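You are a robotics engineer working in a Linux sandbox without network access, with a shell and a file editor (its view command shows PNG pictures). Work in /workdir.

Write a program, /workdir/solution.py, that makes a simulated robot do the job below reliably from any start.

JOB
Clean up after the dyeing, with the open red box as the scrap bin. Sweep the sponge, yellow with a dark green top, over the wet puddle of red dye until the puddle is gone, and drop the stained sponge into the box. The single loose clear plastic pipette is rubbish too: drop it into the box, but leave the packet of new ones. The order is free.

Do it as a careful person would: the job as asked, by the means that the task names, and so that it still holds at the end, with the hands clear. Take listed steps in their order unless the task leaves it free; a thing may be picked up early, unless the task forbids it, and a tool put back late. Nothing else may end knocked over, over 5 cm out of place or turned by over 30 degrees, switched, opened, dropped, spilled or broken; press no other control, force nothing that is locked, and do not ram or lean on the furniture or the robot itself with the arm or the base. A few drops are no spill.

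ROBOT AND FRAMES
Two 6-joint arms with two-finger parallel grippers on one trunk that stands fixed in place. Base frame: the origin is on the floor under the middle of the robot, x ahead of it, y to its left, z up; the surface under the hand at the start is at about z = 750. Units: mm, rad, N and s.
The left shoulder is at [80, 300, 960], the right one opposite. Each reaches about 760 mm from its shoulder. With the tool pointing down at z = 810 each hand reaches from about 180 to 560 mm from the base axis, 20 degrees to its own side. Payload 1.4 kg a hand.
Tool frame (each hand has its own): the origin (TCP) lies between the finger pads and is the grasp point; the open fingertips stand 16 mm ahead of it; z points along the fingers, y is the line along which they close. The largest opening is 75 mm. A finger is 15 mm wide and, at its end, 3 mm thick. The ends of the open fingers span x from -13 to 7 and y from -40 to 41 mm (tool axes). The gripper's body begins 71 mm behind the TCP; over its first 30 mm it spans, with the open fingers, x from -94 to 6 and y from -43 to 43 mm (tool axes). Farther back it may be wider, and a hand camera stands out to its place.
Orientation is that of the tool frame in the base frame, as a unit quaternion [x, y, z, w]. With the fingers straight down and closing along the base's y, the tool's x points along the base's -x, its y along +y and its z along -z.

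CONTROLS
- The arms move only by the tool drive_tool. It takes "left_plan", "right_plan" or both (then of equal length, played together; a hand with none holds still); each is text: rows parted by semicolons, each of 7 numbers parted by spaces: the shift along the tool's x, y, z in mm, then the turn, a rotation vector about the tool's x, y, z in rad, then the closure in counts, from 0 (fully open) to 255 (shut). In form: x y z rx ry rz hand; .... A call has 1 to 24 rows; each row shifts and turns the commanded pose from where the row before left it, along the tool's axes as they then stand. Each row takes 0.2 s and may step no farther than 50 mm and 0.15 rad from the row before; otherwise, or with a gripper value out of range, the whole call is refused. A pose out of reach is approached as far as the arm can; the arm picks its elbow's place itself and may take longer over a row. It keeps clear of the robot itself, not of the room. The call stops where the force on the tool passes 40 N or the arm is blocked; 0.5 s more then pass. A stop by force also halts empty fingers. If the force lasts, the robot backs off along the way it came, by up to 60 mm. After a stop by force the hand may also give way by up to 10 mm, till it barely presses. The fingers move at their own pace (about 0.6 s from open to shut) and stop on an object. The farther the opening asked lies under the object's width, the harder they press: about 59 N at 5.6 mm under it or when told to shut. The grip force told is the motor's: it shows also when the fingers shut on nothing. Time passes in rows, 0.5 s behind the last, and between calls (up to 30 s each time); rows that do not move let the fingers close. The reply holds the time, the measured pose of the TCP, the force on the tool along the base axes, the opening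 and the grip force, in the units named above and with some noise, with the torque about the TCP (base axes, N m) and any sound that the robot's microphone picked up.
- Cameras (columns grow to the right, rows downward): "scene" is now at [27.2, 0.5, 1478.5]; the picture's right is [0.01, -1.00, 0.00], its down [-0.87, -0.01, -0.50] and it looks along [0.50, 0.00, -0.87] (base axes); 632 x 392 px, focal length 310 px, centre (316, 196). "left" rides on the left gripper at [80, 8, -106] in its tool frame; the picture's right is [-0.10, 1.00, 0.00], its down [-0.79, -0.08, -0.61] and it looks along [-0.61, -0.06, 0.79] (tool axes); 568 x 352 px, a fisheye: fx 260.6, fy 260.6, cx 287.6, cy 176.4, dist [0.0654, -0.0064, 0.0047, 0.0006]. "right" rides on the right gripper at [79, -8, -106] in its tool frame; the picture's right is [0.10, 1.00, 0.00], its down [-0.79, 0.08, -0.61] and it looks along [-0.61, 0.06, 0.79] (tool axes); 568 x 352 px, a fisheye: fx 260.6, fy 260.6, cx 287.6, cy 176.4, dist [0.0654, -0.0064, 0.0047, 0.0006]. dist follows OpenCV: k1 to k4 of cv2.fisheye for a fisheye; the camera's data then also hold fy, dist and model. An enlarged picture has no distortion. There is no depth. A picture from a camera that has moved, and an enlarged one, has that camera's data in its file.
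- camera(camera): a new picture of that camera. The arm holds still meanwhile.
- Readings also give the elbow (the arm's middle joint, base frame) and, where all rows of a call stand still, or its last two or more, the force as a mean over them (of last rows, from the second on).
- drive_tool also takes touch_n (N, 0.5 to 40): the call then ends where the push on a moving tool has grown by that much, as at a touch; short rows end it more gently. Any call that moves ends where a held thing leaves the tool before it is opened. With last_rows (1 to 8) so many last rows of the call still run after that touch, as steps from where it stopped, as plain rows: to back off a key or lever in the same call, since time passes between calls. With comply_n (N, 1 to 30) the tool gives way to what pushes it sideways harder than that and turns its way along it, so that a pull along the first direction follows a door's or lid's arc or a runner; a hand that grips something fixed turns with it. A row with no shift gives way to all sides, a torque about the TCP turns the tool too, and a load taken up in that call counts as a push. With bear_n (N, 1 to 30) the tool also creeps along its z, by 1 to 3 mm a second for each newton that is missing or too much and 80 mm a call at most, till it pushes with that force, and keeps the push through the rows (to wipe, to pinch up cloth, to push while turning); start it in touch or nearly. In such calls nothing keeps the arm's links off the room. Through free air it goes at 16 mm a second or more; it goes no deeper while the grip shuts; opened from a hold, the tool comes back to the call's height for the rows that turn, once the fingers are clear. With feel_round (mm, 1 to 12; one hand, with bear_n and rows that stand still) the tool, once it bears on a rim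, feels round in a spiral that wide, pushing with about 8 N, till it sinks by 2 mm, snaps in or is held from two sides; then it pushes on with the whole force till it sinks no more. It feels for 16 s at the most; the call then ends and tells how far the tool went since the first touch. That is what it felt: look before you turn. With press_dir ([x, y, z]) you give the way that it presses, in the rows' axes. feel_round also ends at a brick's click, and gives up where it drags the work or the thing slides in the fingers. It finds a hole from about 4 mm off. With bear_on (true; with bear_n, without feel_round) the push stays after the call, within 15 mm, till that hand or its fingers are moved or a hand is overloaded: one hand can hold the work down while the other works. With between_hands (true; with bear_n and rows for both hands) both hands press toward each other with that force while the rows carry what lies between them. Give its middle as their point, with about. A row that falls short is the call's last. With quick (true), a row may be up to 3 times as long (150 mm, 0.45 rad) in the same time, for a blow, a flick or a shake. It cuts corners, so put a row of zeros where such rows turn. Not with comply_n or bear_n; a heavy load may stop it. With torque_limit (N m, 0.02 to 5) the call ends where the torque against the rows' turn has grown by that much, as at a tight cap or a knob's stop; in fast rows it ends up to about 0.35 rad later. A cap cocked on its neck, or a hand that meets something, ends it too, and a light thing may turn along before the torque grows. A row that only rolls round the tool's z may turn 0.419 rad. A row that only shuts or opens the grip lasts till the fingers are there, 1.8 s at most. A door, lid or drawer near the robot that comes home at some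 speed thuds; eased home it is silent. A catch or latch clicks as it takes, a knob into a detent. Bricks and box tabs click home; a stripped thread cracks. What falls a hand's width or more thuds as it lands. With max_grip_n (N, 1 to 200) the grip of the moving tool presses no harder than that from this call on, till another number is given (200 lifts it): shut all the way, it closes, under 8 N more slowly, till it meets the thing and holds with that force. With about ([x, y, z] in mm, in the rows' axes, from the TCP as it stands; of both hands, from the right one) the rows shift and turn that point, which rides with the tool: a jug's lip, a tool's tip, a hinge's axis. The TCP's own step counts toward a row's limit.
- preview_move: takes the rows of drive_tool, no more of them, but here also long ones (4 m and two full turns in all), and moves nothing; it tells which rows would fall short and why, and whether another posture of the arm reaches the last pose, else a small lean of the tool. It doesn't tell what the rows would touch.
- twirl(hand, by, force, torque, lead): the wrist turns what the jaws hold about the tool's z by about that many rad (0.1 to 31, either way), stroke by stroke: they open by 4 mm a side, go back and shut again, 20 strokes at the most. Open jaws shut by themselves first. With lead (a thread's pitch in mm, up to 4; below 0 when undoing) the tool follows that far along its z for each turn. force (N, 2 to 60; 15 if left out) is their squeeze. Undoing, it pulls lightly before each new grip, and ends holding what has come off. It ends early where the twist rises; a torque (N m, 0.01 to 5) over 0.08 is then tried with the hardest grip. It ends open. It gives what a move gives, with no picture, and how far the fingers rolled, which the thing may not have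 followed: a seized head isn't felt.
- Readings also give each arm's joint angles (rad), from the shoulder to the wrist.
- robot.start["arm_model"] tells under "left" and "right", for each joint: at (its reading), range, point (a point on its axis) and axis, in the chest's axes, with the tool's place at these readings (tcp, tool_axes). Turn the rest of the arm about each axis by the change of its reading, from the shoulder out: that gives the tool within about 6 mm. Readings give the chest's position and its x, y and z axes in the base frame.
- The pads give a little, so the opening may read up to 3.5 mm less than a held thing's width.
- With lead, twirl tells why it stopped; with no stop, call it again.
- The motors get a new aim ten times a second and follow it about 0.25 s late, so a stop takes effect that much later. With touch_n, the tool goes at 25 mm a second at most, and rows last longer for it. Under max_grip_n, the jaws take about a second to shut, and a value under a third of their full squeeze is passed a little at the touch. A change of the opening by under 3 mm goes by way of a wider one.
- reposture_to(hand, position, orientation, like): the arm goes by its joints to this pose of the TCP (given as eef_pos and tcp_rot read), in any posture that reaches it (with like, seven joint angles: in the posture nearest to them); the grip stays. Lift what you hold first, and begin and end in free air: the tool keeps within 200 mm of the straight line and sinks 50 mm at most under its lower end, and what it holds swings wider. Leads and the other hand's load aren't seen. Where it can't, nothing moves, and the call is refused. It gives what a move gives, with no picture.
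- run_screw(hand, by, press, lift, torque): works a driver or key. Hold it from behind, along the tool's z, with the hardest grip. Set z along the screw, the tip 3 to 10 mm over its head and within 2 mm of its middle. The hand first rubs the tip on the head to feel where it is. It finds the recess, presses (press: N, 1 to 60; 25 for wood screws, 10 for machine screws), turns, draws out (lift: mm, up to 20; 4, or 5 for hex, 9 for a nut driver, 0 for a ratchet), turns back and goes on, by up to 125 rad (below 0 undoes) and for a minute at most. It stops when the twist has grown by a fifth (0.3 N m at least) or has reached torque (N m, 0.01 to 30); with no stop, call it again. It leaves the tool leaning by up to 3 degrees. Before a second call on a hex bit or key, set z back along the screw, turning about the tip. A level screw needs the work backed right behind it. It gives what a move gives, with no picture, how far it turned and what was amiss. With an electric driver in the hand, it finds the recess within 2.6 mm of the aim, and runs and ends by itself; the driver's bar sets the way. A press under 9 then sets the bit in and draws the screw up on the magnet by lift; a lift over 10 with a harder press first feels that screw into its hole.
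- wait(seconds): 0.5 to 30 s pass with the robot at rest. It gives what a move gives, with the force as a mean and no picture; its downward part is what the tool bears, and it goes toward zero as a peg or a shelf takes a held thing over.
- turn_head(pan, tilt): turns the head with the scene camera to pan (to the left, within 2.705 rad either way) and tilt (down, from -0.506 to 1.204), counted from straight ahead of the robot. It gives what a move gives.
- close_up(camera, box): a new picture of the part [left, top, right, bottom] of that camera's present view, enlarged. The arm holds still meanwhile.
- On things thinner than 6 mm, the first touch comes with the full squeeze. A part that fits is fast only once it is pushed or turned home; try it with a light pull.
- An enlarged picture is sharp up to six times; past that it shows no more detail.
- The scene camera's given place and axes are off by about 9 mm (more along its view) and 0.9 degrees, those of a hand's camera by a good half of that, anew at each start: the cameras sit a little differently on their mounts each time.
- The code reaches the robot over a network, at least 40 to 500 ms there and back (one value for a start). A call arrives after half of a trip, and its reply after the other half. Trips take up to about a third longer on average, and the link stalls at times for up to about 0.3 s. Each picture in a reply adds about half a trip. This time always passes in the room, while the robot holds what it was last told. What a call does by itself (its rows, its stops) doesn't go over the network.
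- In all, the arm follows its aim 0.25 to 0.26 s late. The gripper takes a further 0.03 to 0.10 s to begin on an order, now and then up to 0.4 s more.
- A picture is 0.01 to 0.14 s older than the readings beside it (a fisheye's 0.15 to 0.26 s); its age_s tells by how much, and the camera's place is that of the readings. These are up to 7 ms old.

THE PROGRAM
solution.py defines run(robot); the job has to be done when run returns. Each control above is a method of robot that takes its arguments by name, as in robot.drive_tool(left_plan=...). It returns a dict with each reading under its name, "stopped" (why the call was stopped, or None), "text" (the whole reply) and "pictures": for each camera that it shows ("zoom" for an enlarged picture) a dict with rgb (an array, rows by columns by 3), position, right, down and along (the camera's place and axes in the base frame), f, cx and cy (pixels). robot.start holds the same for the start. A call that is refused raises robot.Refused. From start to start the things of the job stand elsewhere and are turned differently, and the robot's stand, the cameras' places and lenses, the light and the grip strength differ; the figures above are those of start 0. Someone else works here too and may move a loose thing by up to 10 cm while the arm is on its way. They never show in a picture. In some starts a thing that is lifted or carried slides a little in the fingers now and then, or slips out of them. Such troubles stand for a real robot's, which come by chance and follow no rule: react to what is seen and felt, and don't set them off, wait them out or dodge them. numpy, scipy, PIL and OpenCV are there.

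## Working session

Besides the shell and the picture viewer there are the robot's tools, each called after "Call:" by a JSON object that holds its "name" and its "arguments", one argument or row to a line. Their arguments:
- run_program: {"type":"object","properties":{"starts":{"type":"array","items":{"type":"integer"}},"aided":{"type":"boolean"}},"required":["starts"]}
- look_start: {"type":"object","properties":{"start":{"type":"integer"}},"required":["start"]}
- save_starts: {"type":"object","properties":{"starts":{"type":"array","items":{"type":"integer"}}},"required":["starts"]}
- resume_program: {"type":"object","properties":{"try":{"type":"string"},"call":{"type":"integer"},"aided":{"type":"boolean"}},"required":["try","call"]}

Start 0 reads:
time: 0.0
left_eef_pos: [398.0, 299.4, 885.2]
left_tcp_rot: [0.004, 1.0, 0.004, 0.003]
left_contact_force: [0.1, 0.0, 0.3]
left_ft_torque: [0.0, -0.05, 0.01]
left_finger_gap: 75.2
left_finger_force: 0.1
left_joint angles: [0.007, 0.466, 0.0, 1.627, 1.044, 1.58, -0.002]
left_elbow: [199.0, 299.0, 1196.0]
right_eef_pos: [397.1, -299.6, 884.3]
right_tcp_rot: [-0.005, 1.0, -0.003, 0.0]
right_contact_force: [-0.2, -0.2, -0.1]
right_ft_torque: [-0.02, -0.03, -0.01]
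right_finger_gap: 75.2
right_finger_force: 0.0
right_joint angles: [0.005, 0.468, 0.0, 1.628, 1.045, 1.576, -0.005]
right_elbow: [199.0, -299.0, 1196.2]
chest position: [-0.2, 0.1, 960.0]
chest axes: [[1.0, 0.0, 0.0], [0.0, 1.0, 0.0], [0.0, 0.0, 1.0]]
head pan, tilt: [0.007, 1.045]
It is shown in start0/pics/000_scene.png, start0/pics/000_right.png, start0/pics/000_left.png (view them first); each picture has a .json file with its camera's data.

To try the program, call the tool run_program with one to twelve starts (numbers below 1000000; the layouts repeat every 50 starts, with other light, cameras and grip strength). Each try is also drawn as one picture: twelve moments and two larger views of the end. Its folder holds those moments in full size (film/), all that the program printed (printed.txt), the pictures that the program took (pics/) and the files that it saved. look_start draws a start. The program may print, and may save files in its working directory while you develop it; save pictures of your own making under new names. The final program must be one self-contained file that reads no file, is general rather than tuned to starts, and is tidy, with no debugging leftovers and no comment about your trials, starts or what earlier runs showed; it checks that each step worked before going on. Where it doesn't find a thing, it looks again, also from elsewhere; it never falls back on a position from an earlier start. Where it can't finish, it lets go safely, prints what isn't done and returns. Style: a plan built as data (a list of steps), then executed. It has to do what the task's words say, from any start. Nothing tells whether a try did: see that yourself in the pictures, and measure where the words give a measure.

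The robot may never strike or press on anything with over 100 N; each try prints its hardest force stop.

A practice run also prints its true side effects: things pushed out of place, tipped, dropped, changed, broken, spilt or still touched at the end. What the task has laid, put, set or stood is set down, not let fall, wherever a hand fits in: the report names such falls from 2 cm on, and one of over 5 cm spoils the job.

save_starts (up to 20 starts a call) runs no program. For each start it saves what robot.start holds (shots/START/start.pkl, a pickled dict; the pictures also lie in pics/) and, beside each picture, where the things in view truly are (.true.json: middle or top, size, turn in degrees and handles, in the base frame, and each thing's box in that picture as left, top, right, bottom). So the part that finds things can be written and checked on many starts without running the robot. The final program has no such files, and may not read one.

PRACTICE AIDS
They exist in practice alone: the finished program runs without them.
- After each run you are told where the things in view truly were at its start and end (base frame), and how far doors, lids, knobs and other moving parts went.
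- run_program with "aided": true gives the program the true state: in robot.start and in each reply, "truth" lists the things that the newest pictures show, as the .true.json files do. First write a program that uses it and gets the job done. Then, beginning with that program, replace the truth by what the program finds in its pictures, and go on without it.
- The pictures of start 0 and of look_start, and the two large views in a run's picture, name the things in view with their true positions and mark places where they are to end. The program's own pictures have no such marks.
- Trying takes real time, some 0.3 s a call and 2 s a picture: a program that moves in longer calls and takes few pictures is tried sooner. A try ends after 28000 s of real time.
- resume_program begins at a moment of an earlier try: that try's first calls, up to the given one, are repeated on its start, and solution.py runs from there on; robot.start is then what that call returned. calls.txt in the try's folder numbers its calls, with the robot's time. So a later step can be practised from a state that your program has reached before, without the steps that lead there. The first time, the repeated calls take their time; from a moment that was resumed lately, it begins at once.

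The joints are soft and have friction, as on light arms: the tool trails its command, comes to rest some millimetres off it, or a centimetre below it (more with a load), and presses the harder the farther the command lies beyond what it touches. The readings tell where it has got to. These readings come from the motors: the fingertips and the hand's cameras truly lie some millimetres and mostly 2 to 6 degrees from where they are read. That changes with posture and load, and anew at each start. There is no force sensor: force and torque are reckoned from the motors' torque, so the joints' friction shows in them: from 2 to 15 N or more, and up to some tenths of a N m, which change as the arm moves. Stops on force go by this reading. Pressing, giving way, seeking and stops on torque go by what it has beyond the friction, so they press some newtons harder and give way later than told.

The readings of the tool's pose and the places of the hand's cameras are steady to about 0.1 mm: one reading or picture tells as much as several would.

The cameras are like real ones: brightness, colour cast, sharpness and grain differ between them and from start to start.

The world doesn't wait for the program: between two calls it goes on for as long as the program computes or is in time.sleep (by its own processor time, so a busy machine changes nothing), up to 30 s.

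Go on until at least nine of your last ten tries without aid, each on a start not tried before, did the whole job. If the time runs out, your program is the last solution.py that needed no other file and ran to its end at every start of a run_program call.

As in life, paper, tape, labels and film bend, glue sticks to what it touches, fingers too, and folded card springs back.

```bash
cd /workdir; ls -laR . | head -50; cat start0/pics/*.json; nproc; free -g; python3 -c "import cv2, scipy, numpy; print(cv2.__version__, scipy.__version__, numpy.__version__)"
```

```text
.:
total 16
drwxr-xr-x  4 agent agent 4096 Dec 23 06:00 .
drwxr-xr-x 22 root  root  4096 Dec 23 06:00 ..
drwxr-xr-x  2 agent agent 4096 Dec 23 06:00 pics
drwxr-xr-x  3 agent agent 4096 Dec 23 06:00 start0

./pics:
total 8
drwxr-xr-x 2 agent agent 4096 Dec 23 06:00 .
drwxr-xr-x 4 agent agent 4096 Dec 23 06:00 ..

./start0:
total 12
drwxr-xr-x 3 agent agent 4096 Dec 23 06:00 .
drwxr-xr-x 4 agent agent 4096 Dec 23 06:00 ..
drwxr-xr-x 2 agent agent 4096 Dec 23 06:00 pics

./start0/pics:
total 988
drwxr-xr-x 2 agent agent   4096 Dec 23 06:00 .
drwxr-xr-x 3 agent agent   4096 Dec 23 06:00 ..
-rw-r--r-- 1 agent agent    271 Jan  1  1970 000_left.json
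-rw-r--r-- 1 agent agent 305164 Jan  1  1970 000_left.png
-rw-r--r-- 1 agent agent    272 Jan  1  1970 000_right.json
-rw-r--r-- 1 agent agent 302091 Jan  1  1970 000_right.png
-rw-r--r-- 1 agent agent    190 Jan  1  1970 000_scene.json
-rw-r--r-- 1 agent agent 377792 Jan  1  1970 000_scene.png
{"position": [318.2, 306.8, 990.3], "right": [0.107, 0.9942, 0.0089], "down": [0.7832, -0.0898, 0.6154], "along": [0.6126, -0.0588, -0.7882], "f": 260.6, "cx": 287.6, "cy": 176.4, "fy": 260.6, "dist": [0.0654, -0.0064, 0.0047, 0.0006], "model": "fisheye", "age_s": 0.185}{"position": [317.8, -308.5, 991.3], "right": [-0.1066, 0.9943, -0.0059], "down": [0.7867, 0.088, 0.6111], "along": [0.6081, 0.0605, -0.7915], "f": 260.6, "cx": 287.6, "cy": 176.4, "fy": 260.6, "dist": [0.0654, -0.0064, 0.0047, 0.0006], "model": "fisheye", "age_s": 0.207}{"position": [27.2, 0.5, 1478.5], "right": [0.0065, -1.0, 0.0], "down": [-0.8655, -0.0056, -0.5008], "along": [0.5008, 0.0033, -0.8656], "f": 310.5, "cx": 316.0, "cy": 196.0, "age_s": 0.025}2
               total        used        free      shared  buff/cache   available
Mem:               3           0           3           0           0           3
Swap:              0           0           0
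4.12.0 1.16.1 2.3.5
```

View /workdir/start0/pics/000_scene.png

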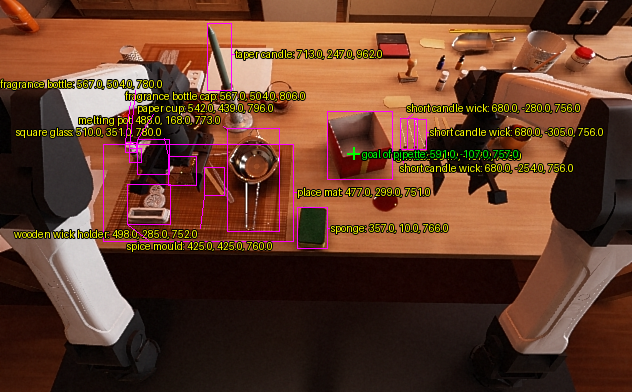

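View /workdir/start0/pics/000_right.png

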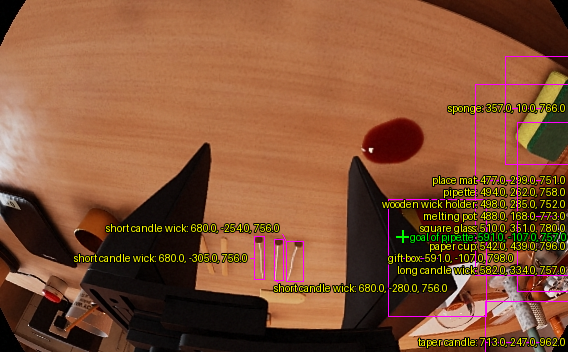

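View /workdir/start0/pics/000_left.png

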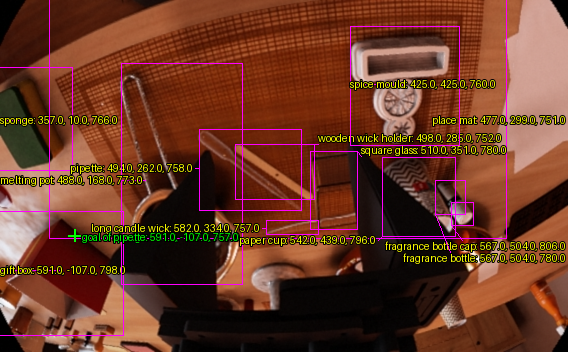

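Call:
{"name": "save_starts", "arguments": {
  "starts": [0,1,2,3,4,5,6,7,8,9,10,11,12,13,14,15,16,17,18,19]
}}

```text
shots/0: start.pkl, pics/000_scene.true.json, pics/000_right.true.json, pics/000_left.true.json
shots/1: start.pkl, pics/000_scene.true.json, pics/000_right.true.json, pics/000_left.true.json
shots/2: start.pkl, pics/000_scene.true.json, pics/000_right.true.json, pics/000_left.true.json
shots/3: start.pkl, pics/000_scene.true.json, pics/000_right.true.json, pics/000_left.true.json
shots/4: start.pkl, pics/000_scene.true.json, pics/000_right.true.json, pics/000_left.true.json
shots/5: start.pkl, pics/000_scene.true.json, pics/000_right.true.json, pics/000_left.true.json
shots/6: start.pkl, pics/000_scene.true.json, pics/000_right.true.json, pics/000_left.true.json
shots/7: start.pkl, pics/000_scene.true.json, pics/000_right.true.json, pics/000_left.true.json
shots/8: start.pkl, pics/000_scene.true.json, pics/000_right.true.json, pics/000_left.true.json
shots/9: start.pkl, pics/000_scene.true.json, pics/000_right.true.json, pics/000_left.true.json
shots/10: start.pkl, pics/000_scene.true.json, pics/000_right.true.json, pics/000_left.true.json
shots/11: start.pkl, pics/000_scene.true.json, pics/000_right.true.json, pics/000_left.true.json
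shots/12: start.pkl, pics/000_scene.true.json, pics/000_right.true.json, pics/000_left.true.json
shots/13: start.pkl, pics/000_scene.true.json, pics/000_right.true.json, pics/000_left.true.json
shots/14: start.pkl, pics/000_scene.true.json, pics/000_right.true.json, pics/000_left.true.json
shots/15: start.pkl, pics/000_scene.true.json, pics/000_right.true.json, pics/000_left.true.json
shots/16: start.pkl, pics/000_scene.true.json, pics/000_right.true.json, pics/000_left.true.json
shots/17: start.pkl, pics/000_scene.true.json, pics/000_right.true.json, pics/000_left.true.json
shots/18: start.pkl, pics/000_scene.true.json, pics/000_right.true.json, pics/000_left.true.json
shots/19: start.pkl, pics/000_scene.true.json, pics/000_right.true.json, pics/000_left.true.json
```

```bash
cd /workdir; ls -R shots/0; cat shots/0/pics/000_scene.true.json; echo; cat shots/0/pics/000_left.true.json; python3 -c "
import pickle
d=pickle.load(open('shots/0/start.pkl','rb'))
for k,v in d.items():
    if k!='pictures': print(k, repr(v))
for k,v in d['pictures'].items():
    print(k,{a:(b if a!='rgb' else b.shape) for a,b in v.items()})
"
```

```text
shots/0:
pics
start.pkl

shots/0/pics:
000_left.json
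000_left.png
000_left.true.json
000_right.json
000_right.png
000_right.true.json
000_scene.json
000_scene.png
000_scene.true.json
{"time_s": 0.0, "things": [{"name": "sponge", "centre": [357.0, 10.0, 766.0], "corners": [[404.0, 37.0, 753.0], [314.0, 43.0, 753.0], [310.0, -17.0, 767.0], [400.0, -23.0, 779.0]], "top_z": 782.0, "box": [297, 207, 327, 248]}, {"name": "gift box", "centre": [591.0, -107.0, 798.0], "size": [131.0, 131.0, 97.0], "yaw": 106.0, "tilt": 0, "foot_top_z": [750.0, 847.0], "box": [327, 111, 392, 179]}, {"name": "pipette", "centre": [494.0, 262.0, 758.0], "size": [158.0, 12.0, 13.0], "yaw": 33.0, "tilt": 0, "foot_top_z": [751.0, 765.0]}, {"name": "place mat", "centre": [477.0, 299.0, 751.0], "size": [450.0, 300.0, 1.0], "yaw": -90.0, "tilt": 0, "foot_top_z": [750.0, 751.0], "box": [103, 144, 293, 241]}, {"name": "square glass", "centre": [510.0, 351.0, 780.0], "size": [59.0, 59.0, 58.0], "yaw": -93.0, "tilt": 0, "foot_top_z": [751.0, 809.0], "box": [168, 156, 196, 185]}, {"name": "wooden wick holder", "centre": [498.0, 285.0, 752.0], "size": [116.0, 10.0, 2.0], "yaw": 38.0, "tilt": 0, "foot_top_z": [751.0, 753.0], "box": [204, 167, 224, 195]}, {"name": "spice mould", "centre": [425.0, 425.0, 760.0], "size": [98.0, 113.0, 18.0], "yaw": -90.0, "tilt": 0, "foot_top_z": [751.0, 769.0], "box": [127, 184, 170, 224]}, {"name": "melting pot", "centre": [488.0, 168.0, 773.0], "size": [134.0, 277.0, 59.0], "yaw": -89.0, "tilt": 17, "foot_top_z": [705.0, 841.0], "handles": [[414.0, 167.0, 771.0]], "box": [227, 128, 279, 231]}, {"name": "paper cup", "centre": [542.0, 439.0, 796.0], "size": [67.0, 67.0, 89.0], "yaw": 108.0, "tilt": 180, "foot_top_z": [751.0, 841.0], "box": [137, 139, 169, 174]}, {"name": "long candle wick", "centre": [582.0, 334.0, 757.0], "size": [165.0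, 12.0, 12.0], "yaw": -85.0, "tilt": 0, "foot_top_z": [751.0, 763.0]}, {"name": "fragrance bottle cap", "centre": [567.0, 504.0, 806.0], "size": [21.0, 21.0, 18.0], "yaw": -98.0, "tilt": 0, "foot_top_z": [798.0, 815.0], "box": [125, 142, 136, 152]}, {"name": "fragrance bottle", "centre": [567.0, 504.0, 780.0], "size": [24.0, 24.0, 58.0], "yaw": -98.0, "tilt": 0, "foot_top_z": [751.0, 809.0], "box": [129, 148, 141, 162]}, {"name": "short candle wick", "centre": [680.0, -305.0, 756.0], "size": [120.0, 12.0, 12.0], "yaw": 6.0, "tilt": 0, "foot_top_z": [750.0, 762.0], "box": [414, 119, 426, 149]}, {"name": "short candle wick", "centre": [680.0, -280.0, 756.0], "size": [120.0, 12.0, 12.0], "yaw": 3.0, "tilt": 0, "foot_top_z": [750.0, 762.0], "box": [407, 118, 417, 149]}, {"name": "short candle wick", "centre": [680.0, -254.0, 756.0], "size": [120.0, 12.0, 12.0], "yaw": 0.0, "tilt": 0, "foot_top_z": [750.0, 762.0], "box": [400, 118, 407, 149]}, {"name": "taper candle", "centre": [713.0, 247.0, 962.0], "size": [21.0, 21.0, 199.0], "yaw": -90.0, "tilt": 0, "foot_top_z": [862.0, 1061.0], "box": [207, 23, 231, 90]}]}
{"time_s": 0.0, "things": [{"name": "sponge", "centre": [357.0, 10.0, 766.0], "corners": [[404.0, 37.0, 753.0], [314.0, 43.0, 753.0], [310.0, -17.0, 767.0], [400.0, -23.0, 779.0]], "top_z": 782.0, "box": [-21, 67, 72, 170]}, {"name": "gift box", "centre": [591.0, -107.0, 798.0], "size": [131.0, 131.0, 97.0], "yaw": 106.0, "tilt": 0, "foot_top_z": [750.0, 847.0], "box": [-3, 211, 123, 335]}, {"name": "pipette", "centre": [494.0, 262.0, 758.0], "size": [158.0, 12.0, 13.0], "yaw": 33.0, "tilt": 0, "foot_top_z": [751.0, 765.0], "box": [199, 129, 301, 210]}, {"name": "place mat", "centre": [477.0, 299.0, 751.0], "size": [450.0, 300.0, 1.0], "yaw": -90.0, "tilt": 0, "foot_top_z":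 [750.0, 751.0], "box": [49, -1, 506, 238]}, {"name": "square glass", "centre": [510.0, 351.0, 780.0], "size": [59.0, 59.0, 58.0], "yaw": -93.0, "tilt": 0, "foot_top_z": [751.0, 809.0], "box": [310, 151, 357, 229]}, {"name": "wooden wick holder", "centre": [498.0, 285.0, 752.0], "size": [116.0, 10.0, 2.0], "yaw": 38.0, "tilt": 0, "foot_top_z": [751.0, 753.0], "box": [235, 144, 314, 199]}, {"name": "spice mould", "centre": [425.0, 425.0, 760.0], "size": [98.0, 113.0, 18.0], "yaw": -90.0, "tilt": 0, "foot_top_z": [751.0, 769.0], "box": [350, 26, 459, 145]}, {"name": "melting pot", "centre": [488.0, 168.0, 773.0], "size": [134.0, 277.0, 59.0], "yaw": -89.0, "tilt": 17, "foot_top_z": [705.0, 841.0], "handles": [[414.0, 167.0, 771.0]], "box": [121, 63, 242, 284]}, {"name": "paper cup", "centre": [542.0, 439.0, 796.0], "size": [67.0, 67.0, 89.0], "yaw": 108.0, "tilt": 180, "foot_top_z": [751.0, 841.0], "box": [382, 157, 455, 236]}, {"name": "long candle wick", "centre": [582.0, 334.0, 757.0], "size": [165.0, 12.0, 12.0], "yaw": -85.0, "tilt": 0, "foot_top_z": [751.0, 763.0], "box": [266, 220, 318, 234]}, {"name": "fragrance bottle cap", "centre": [567.0, 504.0, 806.0], "size": [21.0, 21.0, 18.0], "yaw": -98.0, "tilt": 0, "foot_top_z": [798.0, 815.0], "box": [451, 202, 473, 225]}, {"name": "fragrance bottle", "centre": [567.0, 504.0, 780.0], "size": [24.0, 24.0, 58.0], "yaw": -98.0, "tilt": 0, "foot_top_z": [751.0, 809.0], "box": [435, 180, 465, 214]}, {"name": "short candle wick", "centre": [680.0, -305.0, 756.0], "size": [120.0, 12.0, 12.0], "yaw": 6.0, "tilt": 0, "foot_top_z": [750.0, 762.0]}, {"name": "short candle wick", "centre": [680.0, -280.0, 756.0], "size": [120.0, 12.0, 12.0], "yaw": 3.0, "tilt": 0, "foot_top_z": [750.0, 762.0]}, {"name": "short candle wick", "centre":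 [680.0, -254.0, 756.0], "size": [120.0, 12.0, 12.0], "yaw": 0.0, "tilt": 0, "foot_top_z": [750.0, 762.0]}, {"name": "taper candle", "centre": [713.0, 247.0, 962.0], "size": [21.0, 21.0, 199.0], "yaw": -90.0, "tilt": 0, "foot_top_z": [862.0, 1061.0]}]}stopped None
text 'time: 0.0\nleft_eef_pos: [398.0, 299.4, 885.2]\nleft_tcp_rot: [0.004, 1.0, 0.004, 0.003]\nleft_contact_force: [0.1, 0.0, 0.3]\nleft_ft_torque: [0.0, -0.05, 0.01]\nleft_finger_gap: 75.2\nleft_finger_force: 0.1\nleft_joint angles: [0.007, 0.466, 0.0, 1.627, 1.044, 1.58, -0.002]\nleft_elbow: [199.0, 299.0, 1196.0]\nright_eef_pos: [397.1, -299.6, 884.3]\nright_tcp_rot: [-0.005, 1.0, -0.003, 0.0]\nright_contact_force: [-0.2, -0.2, -0.1]\nright_ft_torque: [-0.02, -0.03, -0.01]\nright_finger_gap: 75.2\nright_finger_force: 0.0\nright_joint angles: [0.005, 0.468, 0.0, 1.628, 1.045, 1.576, -0.005]\nright_elbow: [199.0, -299.0, 1196.2]\nchest position: [-0.2, 0.1, 960.0]\nchest axes: [[1.0, 0.0, 0.0], [0.0, 1.0, 0.0], [0.0, 0.0, 1.0]]\nhead pan, tilt: [0.007, 1.045]'
time 0.0
left_eef_pos [398.0, 299.4, 885.2]
left_tcp_rot [0.004, 1.0, 0.004, 0.003]
left_contact_force [0.1, 0.0, 0.3]
left_ft_torque [0.0, -0.05, 0.01]
left_finger_gap 75.2
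left_finger_force 0.1
left_joint angles [0.007, 0.466, 0.0, 1.627, 1.044, 1.58, -0.002]
left_elbow [199.0, 299.0, 1196.0]
right_eef_pos [397.1, -299.6, 884.3]
right_tcp_rot [-0.005, 1.0, -0.003, 0.0]
right_contact_force [-0.2, -0.2, -0.1]
right_ft_torque [-0.02, -0.03, -0.01]
right_finger_gap 75.2
right_finger_force 0.0
right_joint angles [0.005, 0.468, 0.0, 1.628, 1.045, 1.576, -0.005]
right_elbow [199.0, -299.0, 1196.2]
chest position [-0.2, 0.1, 960.0]
chest axes [[1.0, 0.0, 0.0], [0.0, 1.0, 0.0], [0.0, 0.0, 1.0]]
head pan, tilt [0.007, 1.045]
arm_model {'left': {'at': [0.00681, 0.46583, 0.0, 1.62682, 1.04388, 1.57987, -0.00262], 'range': [[-2.58309, 3.01942], [-1.53589, 2.05949], [0.0, 0.0], [0.03491, 3.05433], [-1.53589, 1.53589], [0.03491, 3.10669], [-2.05949, 2.05949]], 'point': [[60.0, 300.0, -40.9], [80.0, 299.8, 0.0], [80.0, 299.8, 0.0], [198.6, 299.0, 235.9], [440.9, 297.4, 165.7], [480.8, 297.1, 91.9], [441.4, 297.7, 56.4]], 'axis': [[0.0, 0.0, -1.0], [0.0068, 1.0, 0.0], [0.0, 0.0, 0.0], [0.0068, 1.0, 0.0], [0.0068, 1.0, 0.0], [1.0, -0.0068, 0.0051], [-0.0051, -0.009, 0.9999]], 'slides': [False, False, False, False, False, False, False], 'tcp': [398.1, 299.3, -74.8], 'tool_axes': [[-0.9999, 0.0094, -0.0051], [0.0093, 0.9999, 0.0091], [0.0051, 0.009, -0.9999]]}, 'right': {'at': [0.00489, 0.46792, 0.0, 1.62804, 1.0458, 1.57603, -0.00506], 'range': [[-2.58309, 3.01942], [-1.53589, 2.05949], [0.0, 0.0], [0.03491, 3.05433], [-1.53589, 1.53589], [0.03491, 3.10669], [-2.05949, 2.05949]], 'point': [[60.0, -300.0, -40.9], [80.0, -299.9, 0.0], [80.0, -299.9, 0.0], [199.1, -299.3, 235.6], [441.1, -298.1, 164.7], [480.6, -297.9, 90.7], [441.1, -298.3, 55.4]], 'axis': [[0.0, 0.0, 1.0], [-0.0049, 1.0, 0.0], [0.0, 0.0, 0.0], [-0.0049, 1.0, 0.0], [-0.0049, 1.0, 0.0], [-1.0,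 -0.0049, 0.0003], [-0.0003, -0.0053, -1.0]], 'slides': [False, False, False, False, False, False, False], 'tcp': [397.1, -299.5, -75.6], 'tool_axes': [[-1.0, -0.0099, 0.0004], [-0.0099, 0.9999, -0.0053], [-0.0003, -0.0053, -1.0]]}}
scene {'position': array([2.7200e+01, 5.0000e-01, 1.4785e+03]), 'right': array([ 0.0065, -1.    ,  0.    ]), 'down': array([-0.8655, -0.0056, -0.5008]), 'along': array([ 0.5008,  0.0033, -0.8656]), 'f': 310.5, 'cx': 316.0, 'cy': 196.0, 'age_s': 0.025, 'rgb': (392, 632, 3)}
right {'position': array([ 317.8, -308.5,  991.3]), 'right': array([-0.1066,  0.9943, -0.0059]), 'down': array([0.7867, 0.088 , 0.6111]), 'along': array([ 0.6081,  0.0605, -0.7915]), 'f': 260.6, 'cx': 287.6, 'cy': 176.4, 'fy': 260.6, 'dist': array([ 0.0654, -0.0064,  0.0047,  0.0006]), 'model': 'fisheye', 'age_s': 0.207, 'rgb': (352, 568, 3)}
left {'position': array([318.2, 306.8, 990.3]), 'right': array([0.107 , 0.9942, 0.0089]), 'down': array([ 0.7832, -0.0898,  0.6154]), 'along': array([ 0.6126, -0.0588, -0.7882]), 'f': 260.6, 'cx': 287.6, 'cy': 176.4, 'fy': 260.6, 'dist': array([ 0.0654, -0.0064,  0.0047,  0.0006]), 'model': 'fisheye', 'age_s': 0.185, 'rgb': (352, 568, 3)}
```

```bash
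cd /workdir; mkdir -p dev/out; cat > dev/mont.py <<'E'
import sys,cv2,numpy as np
def mont(ims,cols,labels=None):
    h=max(i.shape[0] for i in ims); w=max(i.shape[1] for i in ims)
    rows=(len(ims)+cols-1)//cols
    M=np.zeros((rows*h,cols*w,3),np.uint8)
    for k,i in enumerate(ims):
        if i.ndim==2: i=np.dstack([i]*3)
        r,c=divmod(k,cols); M[r*h:r*h+i.shape[0],c*w:c*w+i.shape[1]]=i
        if labels: cv2.putText(M,str(labels[k]),(c*w+4,r*h+18),0,0.6,(0,255,255),2)
    return M
if __name__=='__main__':
    out=sys.argv[1]; cols=int(sys.argv[2]); fs=sys.argv[3:]
    cv2.imwrite(out,mont([cv2.imread(f) for f in fs],cols,[f.split('/')[-3]+'/'+f.split('/')[-1][:-4] if f.count('/')>=2 else f for f in fs]))
E
python3 dev/mont.py dev/out/a.png 3 $(for i in 0 1 2 3 4 5 6 7 8; do echo shots/$i/pics/000_scene.png; done)
python3 dev/mont.py dev/out/b.png 3 $(for i in 9 10 11 12 13 14 15 16 17; do echo shots/$i/pics/000_scene.png; done)
python3 - <<'E'
import json
for s in range(20):
    T={}
    for c in ['scene','left','right']:
        for t in json.load(open(f'/workdir/shots/{s}/pics/000_{c}.true.json'))['things']:
            T[t['name']]=t
    print(s,[ (n,T[n]['centre'],T[n].get('yaw'),T[n].get('size')) for n in ['sponge','gift box','pipette'] if n in T])
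    if s in(0,1,2): print(list(T))
E
```

```text
0 [('sponge', [357.0, 10.0, 766.0], None, None), ('gift box', [591.0, -107.0, 798.0], 106.0, [131.0, 131.0, 97.0]), ('pipette', [494.0, 262.0, 758.0], 33.0, [158.0, 12.0, 13.0])]
['sponge', 'gift box', 'pipette', 'place mat', 'square glass', 'wooden wick holder', 'spice mould', 'melting pot', 'paper cup', 'long candle wick', 'fragrance bottle cap', 'fragrance bottle', 'short candle wick', 'taper candle']
1 [('sponge', [453.0, -155.0, 766.0], None, None), ('gift box', [641.0, -118.0, 798.0], 111.0, [131.0, 131.0, 97.0]), ('pipette', [544.0, 162.0, 758.0], 33.0, [158.0, 12.0, 13.0])]
['sponge', 'gift box', 'pipette', 'spice mould', 'square glass', 'place mat', 'paper cup', 'wooden wick holder', 'long candle wick', 'melting pot', 'paper towel', 'short candle wick', 'leaf mould']
2 [('sponge', [356.0, -169.0, 766.0], None, None), ('gift box', [580.0, -186.0, 798.0], -166.0, [131.0, 131.0, 97.0]), ('pipette', [494.0, 162.0, 758.0], 33.0, [158.0, 12.0, 13.0])]
['sponge', 'gift box', 'pipette', 'spice mould', 'square glass', 'paper cup', 'place mat', 'wooden wick holder', 'long candle wick', 'melting pot', 'short candle wick', 'paper towel', 'leaf mould', 'christmas mould']
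3 [('sponge', [408.0, -168.0, 766.0], None, None), ('gift box', [627.0, -136.0, 798.0], 99.0, [131.0, 131.0, 97.0]), ('pipette', [494.0, 162.0, 758.0], 33.0, [158.0, 12.0, 13.0])]
4 [('sponge', [382.0, -43.0, 766.0], None, None), ('gift box', [566.0, -103.0, 798.0], 108.0, [131.0, 131.0, 97.0]), ('pipette', [494.0, 212.0, 758.0], 33.0, [158.0, 12.0, 13.0])]
5 [('sponge', [484.0, -45.0, 766.0], None, None), ('gift box', [632.0, -93.0, 798.0], 17.0, [131.0, 131.0, 97.0]), ('pipette', [544.0, 262.0, 758.0], 33.0, [158.0, 12.0, 13.0])]
6 [('sponge', [366.0, -113.0, 766.0], None, None), ('gift box', [557.0, -53.0, 798.0], 93.0, [131.0, 131.0, 97.0]), ('pipette', [494.0, 212.0, 758.0], 33.0, [158.0, 12.0, 13.0])]
7 [('sponge', [400.0, -56.0, 766.0], None, None), ('gift box', [625.0, -119.0, 798.0], 33.0, [131.0, 131.0, 97.0]), ('pipette', [494.0, 262.0, 758.0], 33.0, [158.0, 12.0, 13.0])]
8 [('sponge', [407.0, -23.0, 766.0], None, None), ('gift box', [677.0, -97.0, 798.0], -10.0, [131.0, 131.0, 97.0]), ('pipette', [544.0, 212.0, 758.0], 33.0, [158.0, 12.0, 13.0])]
9 [('sponge', [460.0, -115.0, 766.0], None, None), ('gift box', [749.0, -130.0, 798.0], 144.0, [131.0, 131.0, 97.0]), ('pipette', [594.0, 212.0, 758.0], 33.0, [158.0, 12.0, 13.0])]
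10 [('sponge', [432.0, -89.0, 766.0], None, None), ('gift box', [565.0, -149.0, 798.0], 91.0, [131.0, 131.0, 97.0]), ('pipette', [494.0, 162.0, 758.0], 33.0, [158.0, 12.0, 13.0])]
11 [('sponge', [447.0, -38.0, 766.0], None, None), ('gift box', [635.0, -81.0, 798.0], 13.0, [131.0, 131.0, 97.0]), ('pipette', [544.0, 262.0, 758.0], 33.0, [158.0, 12.0, 13.0])]
12 [('sponge', [535.0, -144.0, 766.0], None, None), ('gift box', [734.0, -212.0, 798.0], -164.0, [131.0, 131.0, 97.0]), ('pipette', [594.0, 162.0, 758.0], 33.0, [158.0, 12.0, 13.0])]
13 [('sponge', [512.0, -36.0, 766.0], None, None), ('gift box', [730.0, -37.0, 798.0], 105.0, [131.0, 131.0, 97.0]), ('pipette', [594.0, 262.0, 758.0], 33.0, [158.0, 12.0, 13.0])]
14 [('sponge', [393.0, -5.0, 766.0], None, None), ('gift box', [662.0, -32.0, 798.0], -24.0, [131.0, 131.0, 97.0]), ('pipette', [544.0, 262.0, 758.0], 33.0, [158.0, 12.0, 13.0])]
15 [('sponge', [387.0, -63.0, 766.0], None, None), ('gift box', [565.0, -71.0, 798.0], -98.0, [131.0, 131.0, 97.0]), ('pipette', [494.0, 212.0, 758.0], 33.0, [158.0, 12.0, 13.0])]
16 [('sponge', [416.0, -47.0, 766.0], None, None), ('gift box', [707.0, -107.0, 798.0], 105.0, [131.0, 131.0, 97.0]), ('pipette', [544.0, 212.0, 758.0], 33.0, [158.0, 12.0, 13.0])]
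17 [('sponge', [344.0, -70.0, 766.0], None, None), ('gift box', [639.0, -62.0, 798.0], -47.0, [131.0, 131.0, 97.0]), ('pipette', [494.0, 262.0, 758.0], 33.0, [158.0, 12.0, 13.0])]
18 [('sponge', [441.0, 16.0, 766.0], None, None), ('gift box', [662.0, -8.0, 798.0], 3.0, [131.0, 131.0, 97.0]), ('pipette', [544.0, 262.0, 758.0], 33.0, [158.0, 12.0, 13.0])]
19 [('sponge', [421.0, -101.0, 766.0], None, None), ('gift box', [688.0, -218.0, 798.0], 170.0, [131.0, 131.0, 97.0]), ('pipette', [544.0, 162.0, 758.0], 33.0, [158.0, 12.0, 13.0])]
```

View /workdir/dev/out/a.png

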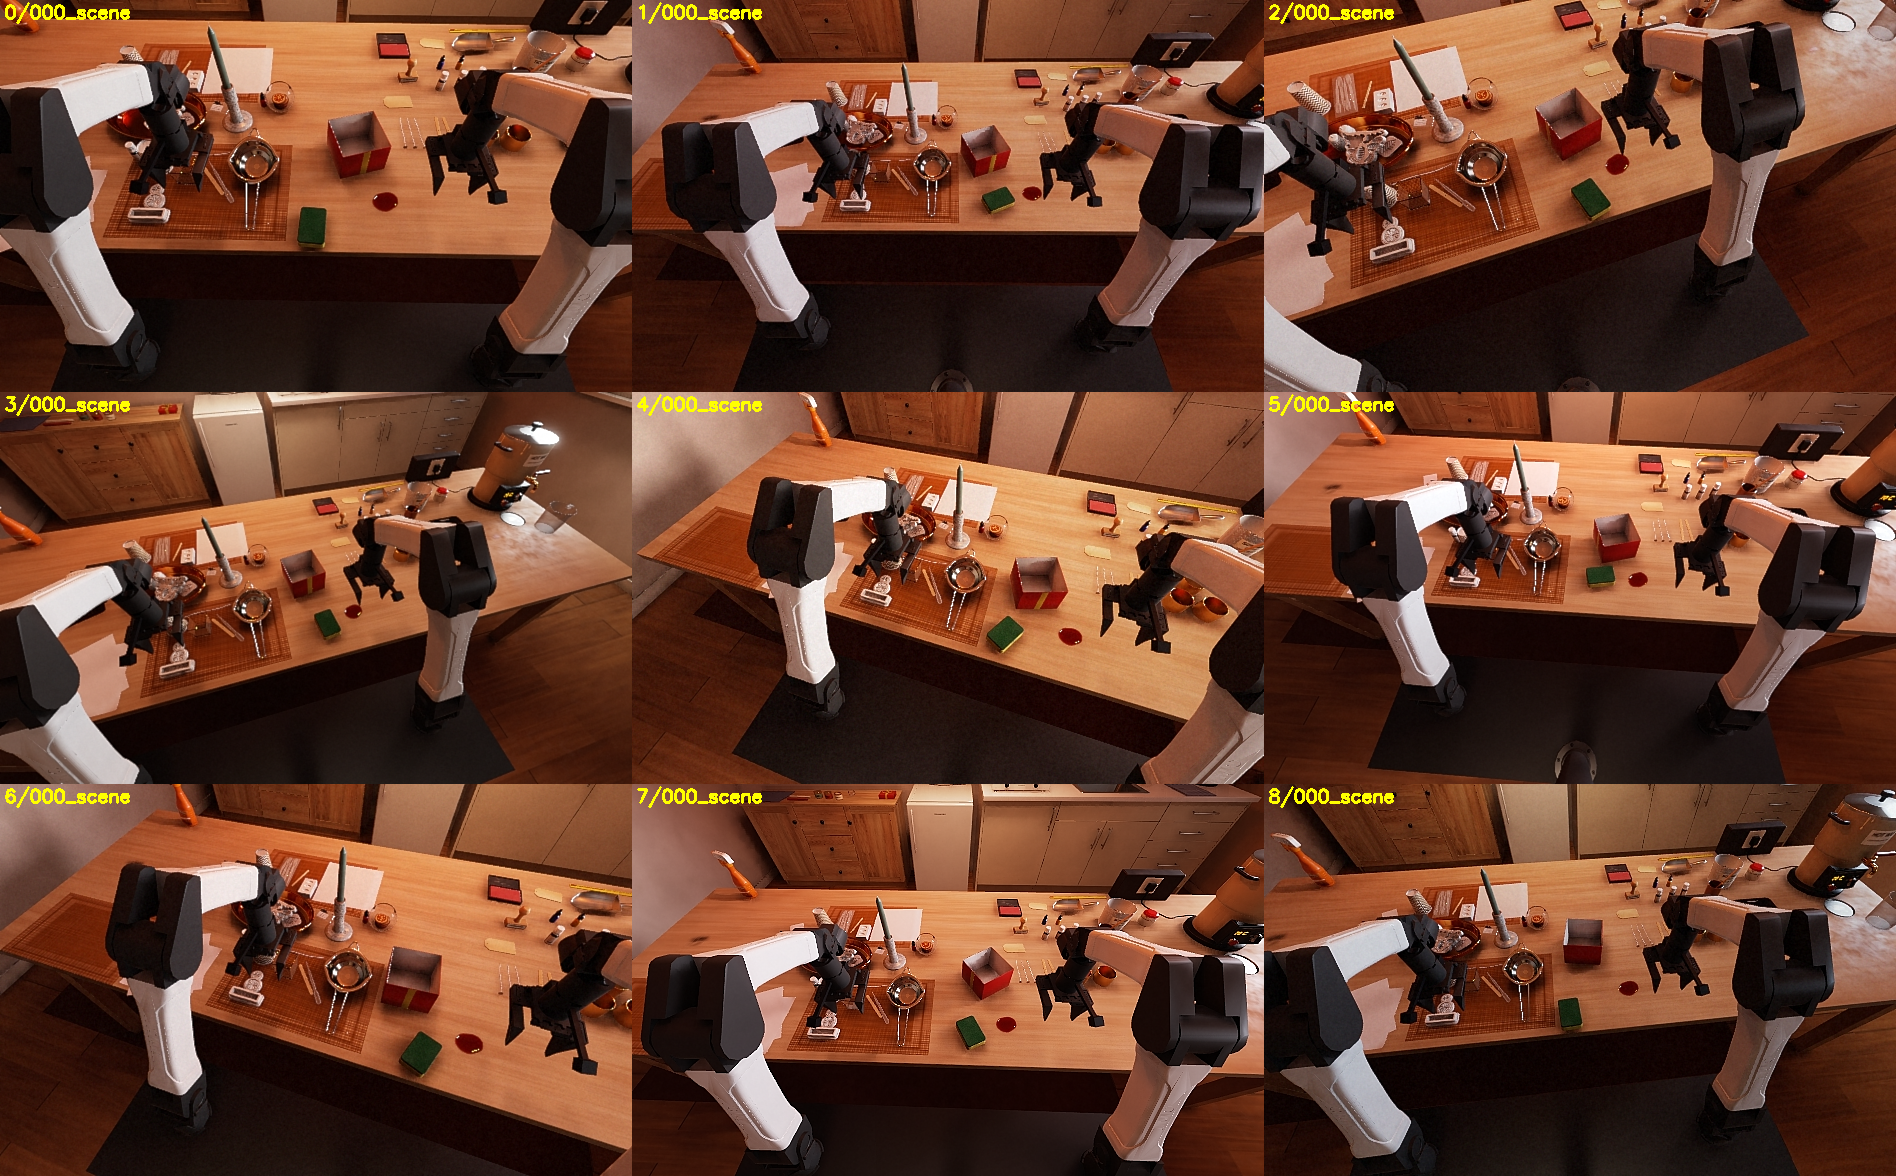

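View /workdir/dev/out/b.png

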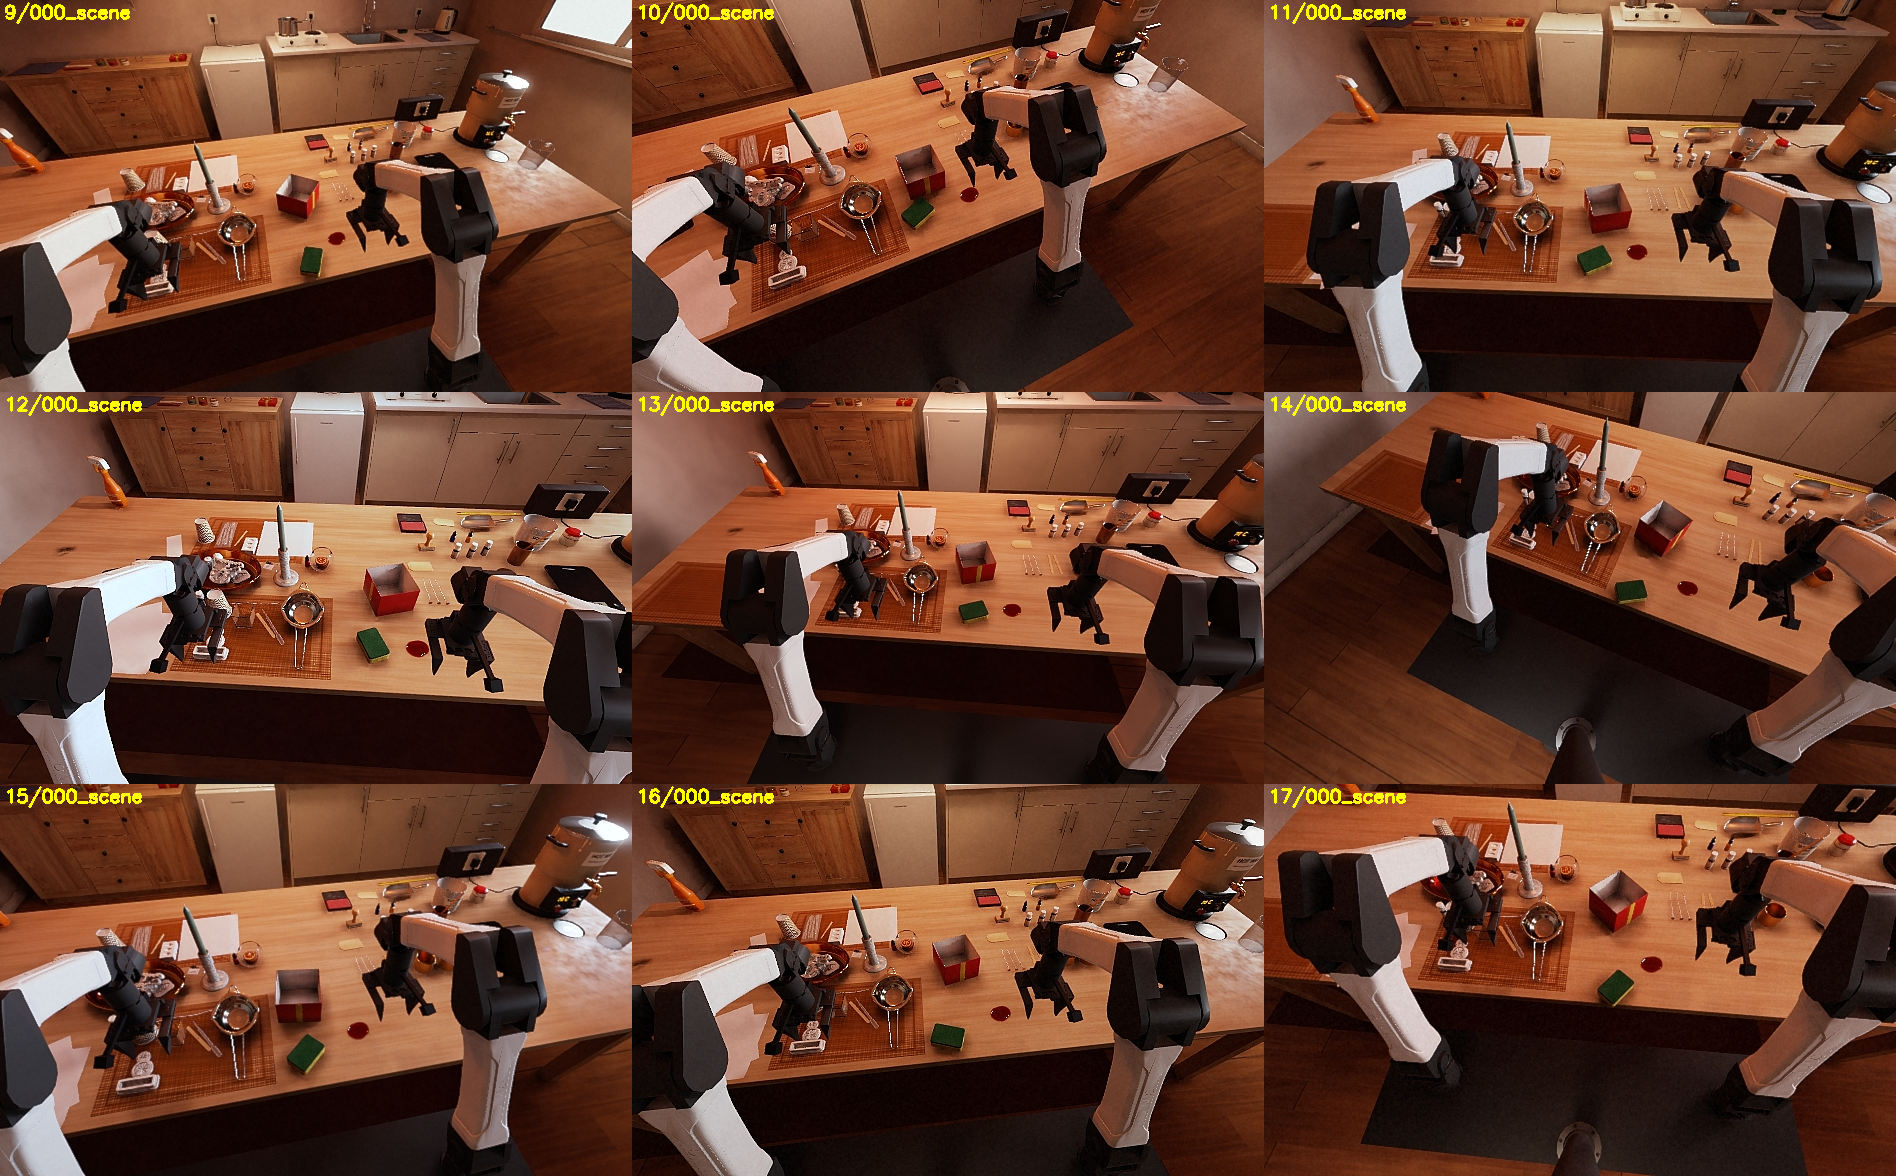

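Call:
{"name": "save_starts", "arguments": {
  "starts": [20,21,22,23,24,25,26,27,28,29,30,31,32,33,34,35]
}}

```text
shots/20: start.pkl, pics/000_scene.true.json, pics/000_right.true.json, pics/000_left.true.json
shots/21: start.pkl, pics/000_scene.true.json, pics/000_right.true.json, pics/000_left.true.json
shots/22: start.pkl, pics/000_scene.true.json, pics/000_right.true.json, pics/000_left.true.json
shots/23: start.pkl, pics/000_scene.true.json, pics/000_right.true.json, pics/000_left.true.json
shots/24: start.pkl, pics/000_scene.true.json, pics/000_right.true.json, pics/000_left.true.json
shots/25: start.pkl, pics/000_scene.true.json, pics/000_right.true.json, pics/000_left.true.json
shots/26: start.pkl, pics/000_scene.true.json, pics/000_right.true.json, pics/000_left.true.json
shots/27: start.pkl, pics/000_scene.true.json, pics/000_right.true.json, pics/000_left.true.json
shots/28: start.pkl, pics/000_scene.true.json, pics/000_right.true.json, pics/000_left.true.json
shots/29: start.pkl, pics/000_scene.true.json, pics/000_right.true.json, pics/000_left.true.json
shots/30: start.pkl, pics/000_scene.true.json, pics/000_right.true.json, pics/000_left.true.json
shots/31: start.pkl, pics/000_scene.true.json, pics/000_right.true.json, pics/000_left.true.json
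shots/32: start.pkl, pics/000_scene.true.json, pics/000_right.true.json, pics/000_left.true.json
shots/33: start.pkl, pics/000_scene.true.json, pics/000_right.true.json, pics/000_left.true.json
shots/34: start.pkl, pics/000_scene.true.json, pics/000_right.true.json, pics/000_left.true.json
shots/35: start.pkl, pics/000_scene.true.json, pics/000_right.true.json, pics/000_left.true.json
```

```bash
cd /workdir; python3 dev/mont.py dev/out/a.png 3 $(for i in 0 1 2 4 9 13; do echo shots/$i/pics/000_left.png; done)  $(for i in 0 1 12; do echo shots/$i/pics/000_right.png; done)
python3 - <<'E'
import json,pickle,numpy as np
for s in range(36):
    T={}
    for c in ['scene','left','right']:
        for t in json.load(open(f'/workdir/shots/{s}/pics/000_{c}.true.json'))['things']:
            T[t['name']]=t
    d=pickle.load(open(f'/workdir/shots/{s}/start.pkl','rb'))
    b=np.array(T['gift box']['centre'][:2]); sp=np.array(T['sponge']['centre'][:2]); p=np.array(T['pipette']['centre'][:2])
    L=np.array([60,300]);R=np.array([60,-300])
    n=np.linalg.norm
    print(s,'sp',sp,'R%.0f'%n(sp-R),'box',b,'L%.0f R%.0f'%(n(b-L),n(b-R)),'pip',p,'L%.0f R%.0f'%(n(p-L),n(p-R)),d['head pan, tilt'],d['pictures']['scene']['f'],d['pictures']['left']['f'],d['left_eef_pos'],d['chest position'])
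E
```

```text
0 sp [357.  10.] R429 box [ 591. -107.] L669 R565 pip [494. 262.] L436 R710 [0.007, 1.045] 310.5 260.6 [398.0, 299.4, 885.2] [-0.2, 0.1, 960.0]
1 sp [ 453. -155.] R419 box [ 641. -118.] L716 R609 pip [544. 162.] L503 R669 [0.009, 1.028] 241.4 260.6 [398.6, 297.1, 885.7] [-0.1, -0.0, 960.0]
2 sp [ 356. -169.] R324 box [ 580. -186.] L712 R532 pip [494. 162.] L455 R634 [-0.321, 1.082] 317.3 260.6 [395.9, 302.6, 888.0] [0.1, 0.1, 959.9]
3 sp [ 408. -168.] R372 box [ 627. -136.] L715 R590 pip [494. 162.] L455 R634 [-0.255, 0.915] 234.5 260.6 [398.5, 299.3, 885.5] [0.0, 0.1, 960.2]
4 sp [382. -43.] R412 box [ 566. -103.] L647 R543 pip [494. 212.] L443 R671 [0.297, 0.963] 263.1 260.6 [398.1, 302.4, 885.4] [-0.1, 0.1, 960.0]
5 sp [484. -45.] R495 box [632. -93.] L694 R608 pip [544. 262.] L485 R742 [0.075, 1.072] 245.4 260.6 [398.6, 298.4, 885.1] [0.0, -0.1, 960.1]
6 sp [ 366. -113.] R359 box [557. -53.] L610 R555 pip [494. 212.] L443 R671 [0.337, 0.974] 298.6 260.6 [397.9, 301.6, 885.4] [-0.1, 0.0, 959.9]
7 sp [400. -56.] R418 box [ 625. -119.] L703 R593 pip [494. 262.] L436 R710 [0.035, 0.892] 237.5 260.6 [398.5, 302.6, 890.9] [-0.2, -0.1, 960.0]
8 sp [407. -23.] R444 box [677. -97.] L734 R650 pip [544. 212.] L492 R705 [-0.12, 0.956] 258.3 260.6 [396.8, 300.6, 885.4] [0.2, 0.1, 959.8]
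9 sp [ 460. -115.] R441 box [ 749. -130.] L812 R710 pip [594. 212.] L541 R740 [-0.237, 0.77] 247.0 260.6 [398.1, 297.8, 885.6] [-0.1, -0.1, 960.1]
10 sp [432. -89.] R428 box [ 565. -149.] L676 R527 pip [494. 162.] L455 R634 [-0.389, 0.998] 254.9 260.6 [396.5, 298.7, 886.2] [-0.1, -0.1, 960.0]
11 sp [447. -38.] R467 box [635. -81.] L690 R615 pip [544. 262.] L485 R742 [0.035, 0.831] 265.1 260.6 [399.1, 303.3, 886.0] [-0.1, 0.2, 960.1]
12 sp [ 535. -144.] R500 box [ 734. -212.] L846 R680 pip [594. 162.] L552 R706 [0.042, 0.806] 293.8 260.6 [397.2, 297.4, 885.0] [-0.0, 0.2, 959.8]
13 sp [512. -36.] R523 box [730. -37.] L750 R720 pip [594. 262.] L535 R775 [0.098, 0.902] 241.2 260.6 [399.3, 299.6, 884.4] [0.1, -0.0, 960.1]
14 sp [393.  -5.] R445 box [662. -32.] L687 R659 pip [544. 262.] L485 R742 [0.387, 1.094] 239.0 260.6 [397.7, 302.9, 884.9] [-0.0, -0.0, 959.8]
15 sp [387. -63.] R404 box [565. -71.] L627 R554 pip [494. 212.] L443 R671 [-0.176, 0.859] 283.4 260.6 [399.5, 297.1, 885.1] [0.0, -0.1, 960.0]
16 sp [416. -47.] R437 box [ 707. -107.] L764 R675 pip [544. 212.] L492 R705 [-0.113, 0.876] 266.4 260.6 [396.1, 303.0, 887.7] [0.2, 0.0, 960.1]
17 sp [344. -70.] R365 box [639. -62.] L683 R626 pip [494. 262.] L436 R710 [0.099, 1.122] 265.5 260.6 [393.5, 302.8, 887.9] [0.1, 0.0, 960.0]
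18 sp [441.  16.] R495 box [662.  -8.] L676 R669 pip [544. 262.] L485 R742 [0.321, 0.937] 292.5 260.6 [396.8, 302.7, 885.9] [-0.0, -0.0, 960.0]
19 sp [ 421. -101.] R412 box [ 688. -218.] L814 R633 pip [544. 162.] L503 R669 [0.278, 0.862] 264.0 260.6 [397.1, 299.9, 885.7] [0.1, 0.1, 960.0]
20 sp [387. -87.] R390 box [541.   6.] L564 R570 pip [544. 262.] L485 R742 [-0.07, 1.077] 296.4 260.6 [397.9, 301.0, 885.4] [0.0, 0.1, 960.1]
21 sp [ 395. -113.] R384 box [ 709. -178.] L806 R660 pip [544. 162.] L503 R669 [-0.206, 0.935] 283.4 260.6 [398.6, 302.8, 884.4] [-0.1, 0.0, 960.0]
22 sp [577. -32.] R582 box [758. -71.] L790 R735 pip [594. 262.] L535 R775 [0.082, 0.922] 260.0 260.6 [399.3, 301.2, 885.3] [0.2, 0.0, 959.9]
23 sp [ 420. -130.] R398 box [577. -74.] L638 R564 pip [544. 212.] L492 R705 [-0.176, 0.939] 324.1 260.6 [398.3, 302.7, 886.3] [0.2, 0.1, 960.0]
24 sp [425. -97.] R418 box [ 650. -120.] L724 R617 pip [544. 212.] L492 R705 [0.38, 1.166] 246.1 260.6 [396.9, 303.1, 884.8] [-0.2, -0.1, 960.1]
25 sp [ 367. -119.] R356 box [ 601. -105.] L676 R575 pip [494. 212.] L443 R671 [0.08, 0.908] 235.3 260.6 [398.3, 298.7, 885.6] [0.0, 0.1, 960.1]
26 sp [ 455. -109.] R439 box [659. -69.] L704 R642 pip [544. 212.] L492 R705 [0.283, 0.92] 286.6 260.6 [396.8, 300.7, 885.2] [0.1, -0.0, 960.0]
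27 sp [422. -87.] R420 box [ 578. -112.] L662 R551 pip [494. 212.] L443 R671 [0.29, 1.093] 237.5 260.6 [397.0, 300.4, 885.0] [-0.0, -0.0, 960.2]
28 sp [ 341. -100.] R345 box [ 634. -104.] L702 R607 pip [494. 212.] L443 R671 [-0.072, 1.089] 275.9 260.6 [399.5, 300.2, 886.0] [0.0, 0.2, 960.0]
29 sp [409. -28.] R442 box [ 690. -126.] L761 R654 pip [544. 212.] L492 R705 [-0.19, 0.85] 284.1 260.6 [397.6, 300.7, 885.0] [0.1, 0.1, 959.9]
30 sp [487. -74.] R483 box [ 700. -213.] L820 R646 pip [594. 162.] L552 R706 [-0.382, 0.951] 275.3 260.6 [397.7, 299.3, 885.0] [0.0, -0.1, 960.1]
31 sp [510. -82.] R500 box [ 681. -127.] L754 R645 pip [544. 212.] L492 R705 [-0.099, 0.84] 294.0 260.6 [396.6, 301.1, 885.4] [-0.1, 0.2, 960.1]
32 sp [501.  -5.] R531 box [699. -87.] L747 R674 pip [544. 262.] L485 R742 [-0.19, 0.962] 266.0 260.6 [397.9, 299.7, 885.1] [-0.0, -0.1, 959.9]
33 sp [331. -90.] R343 box [487. -79.] L571 R481 pip [494. 212.] L443 R671 [-0.065, 1.019] 245.1 260.6 [398.1, 298.8, 886.0] [-0.0, 0.0, 960.1]
34 sp [ 468. -114.] R448 box [ 708. -136.] L781 R668 pip [594. 212.] L541 R740 [-0.133, 0.803] 320.8 260.6 [397.2, 301.3, 885.7] [0.0, 0.2, 960.1]
35 sp [513. -94.] R498 box [ 717. -128.] L784 R679 pip [544. 162.] L503 R669 [0.237, 1.038] 245.0 260.6 [396.7, 303.0, 885.7] [0.1, 0.1, 960.2]
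```

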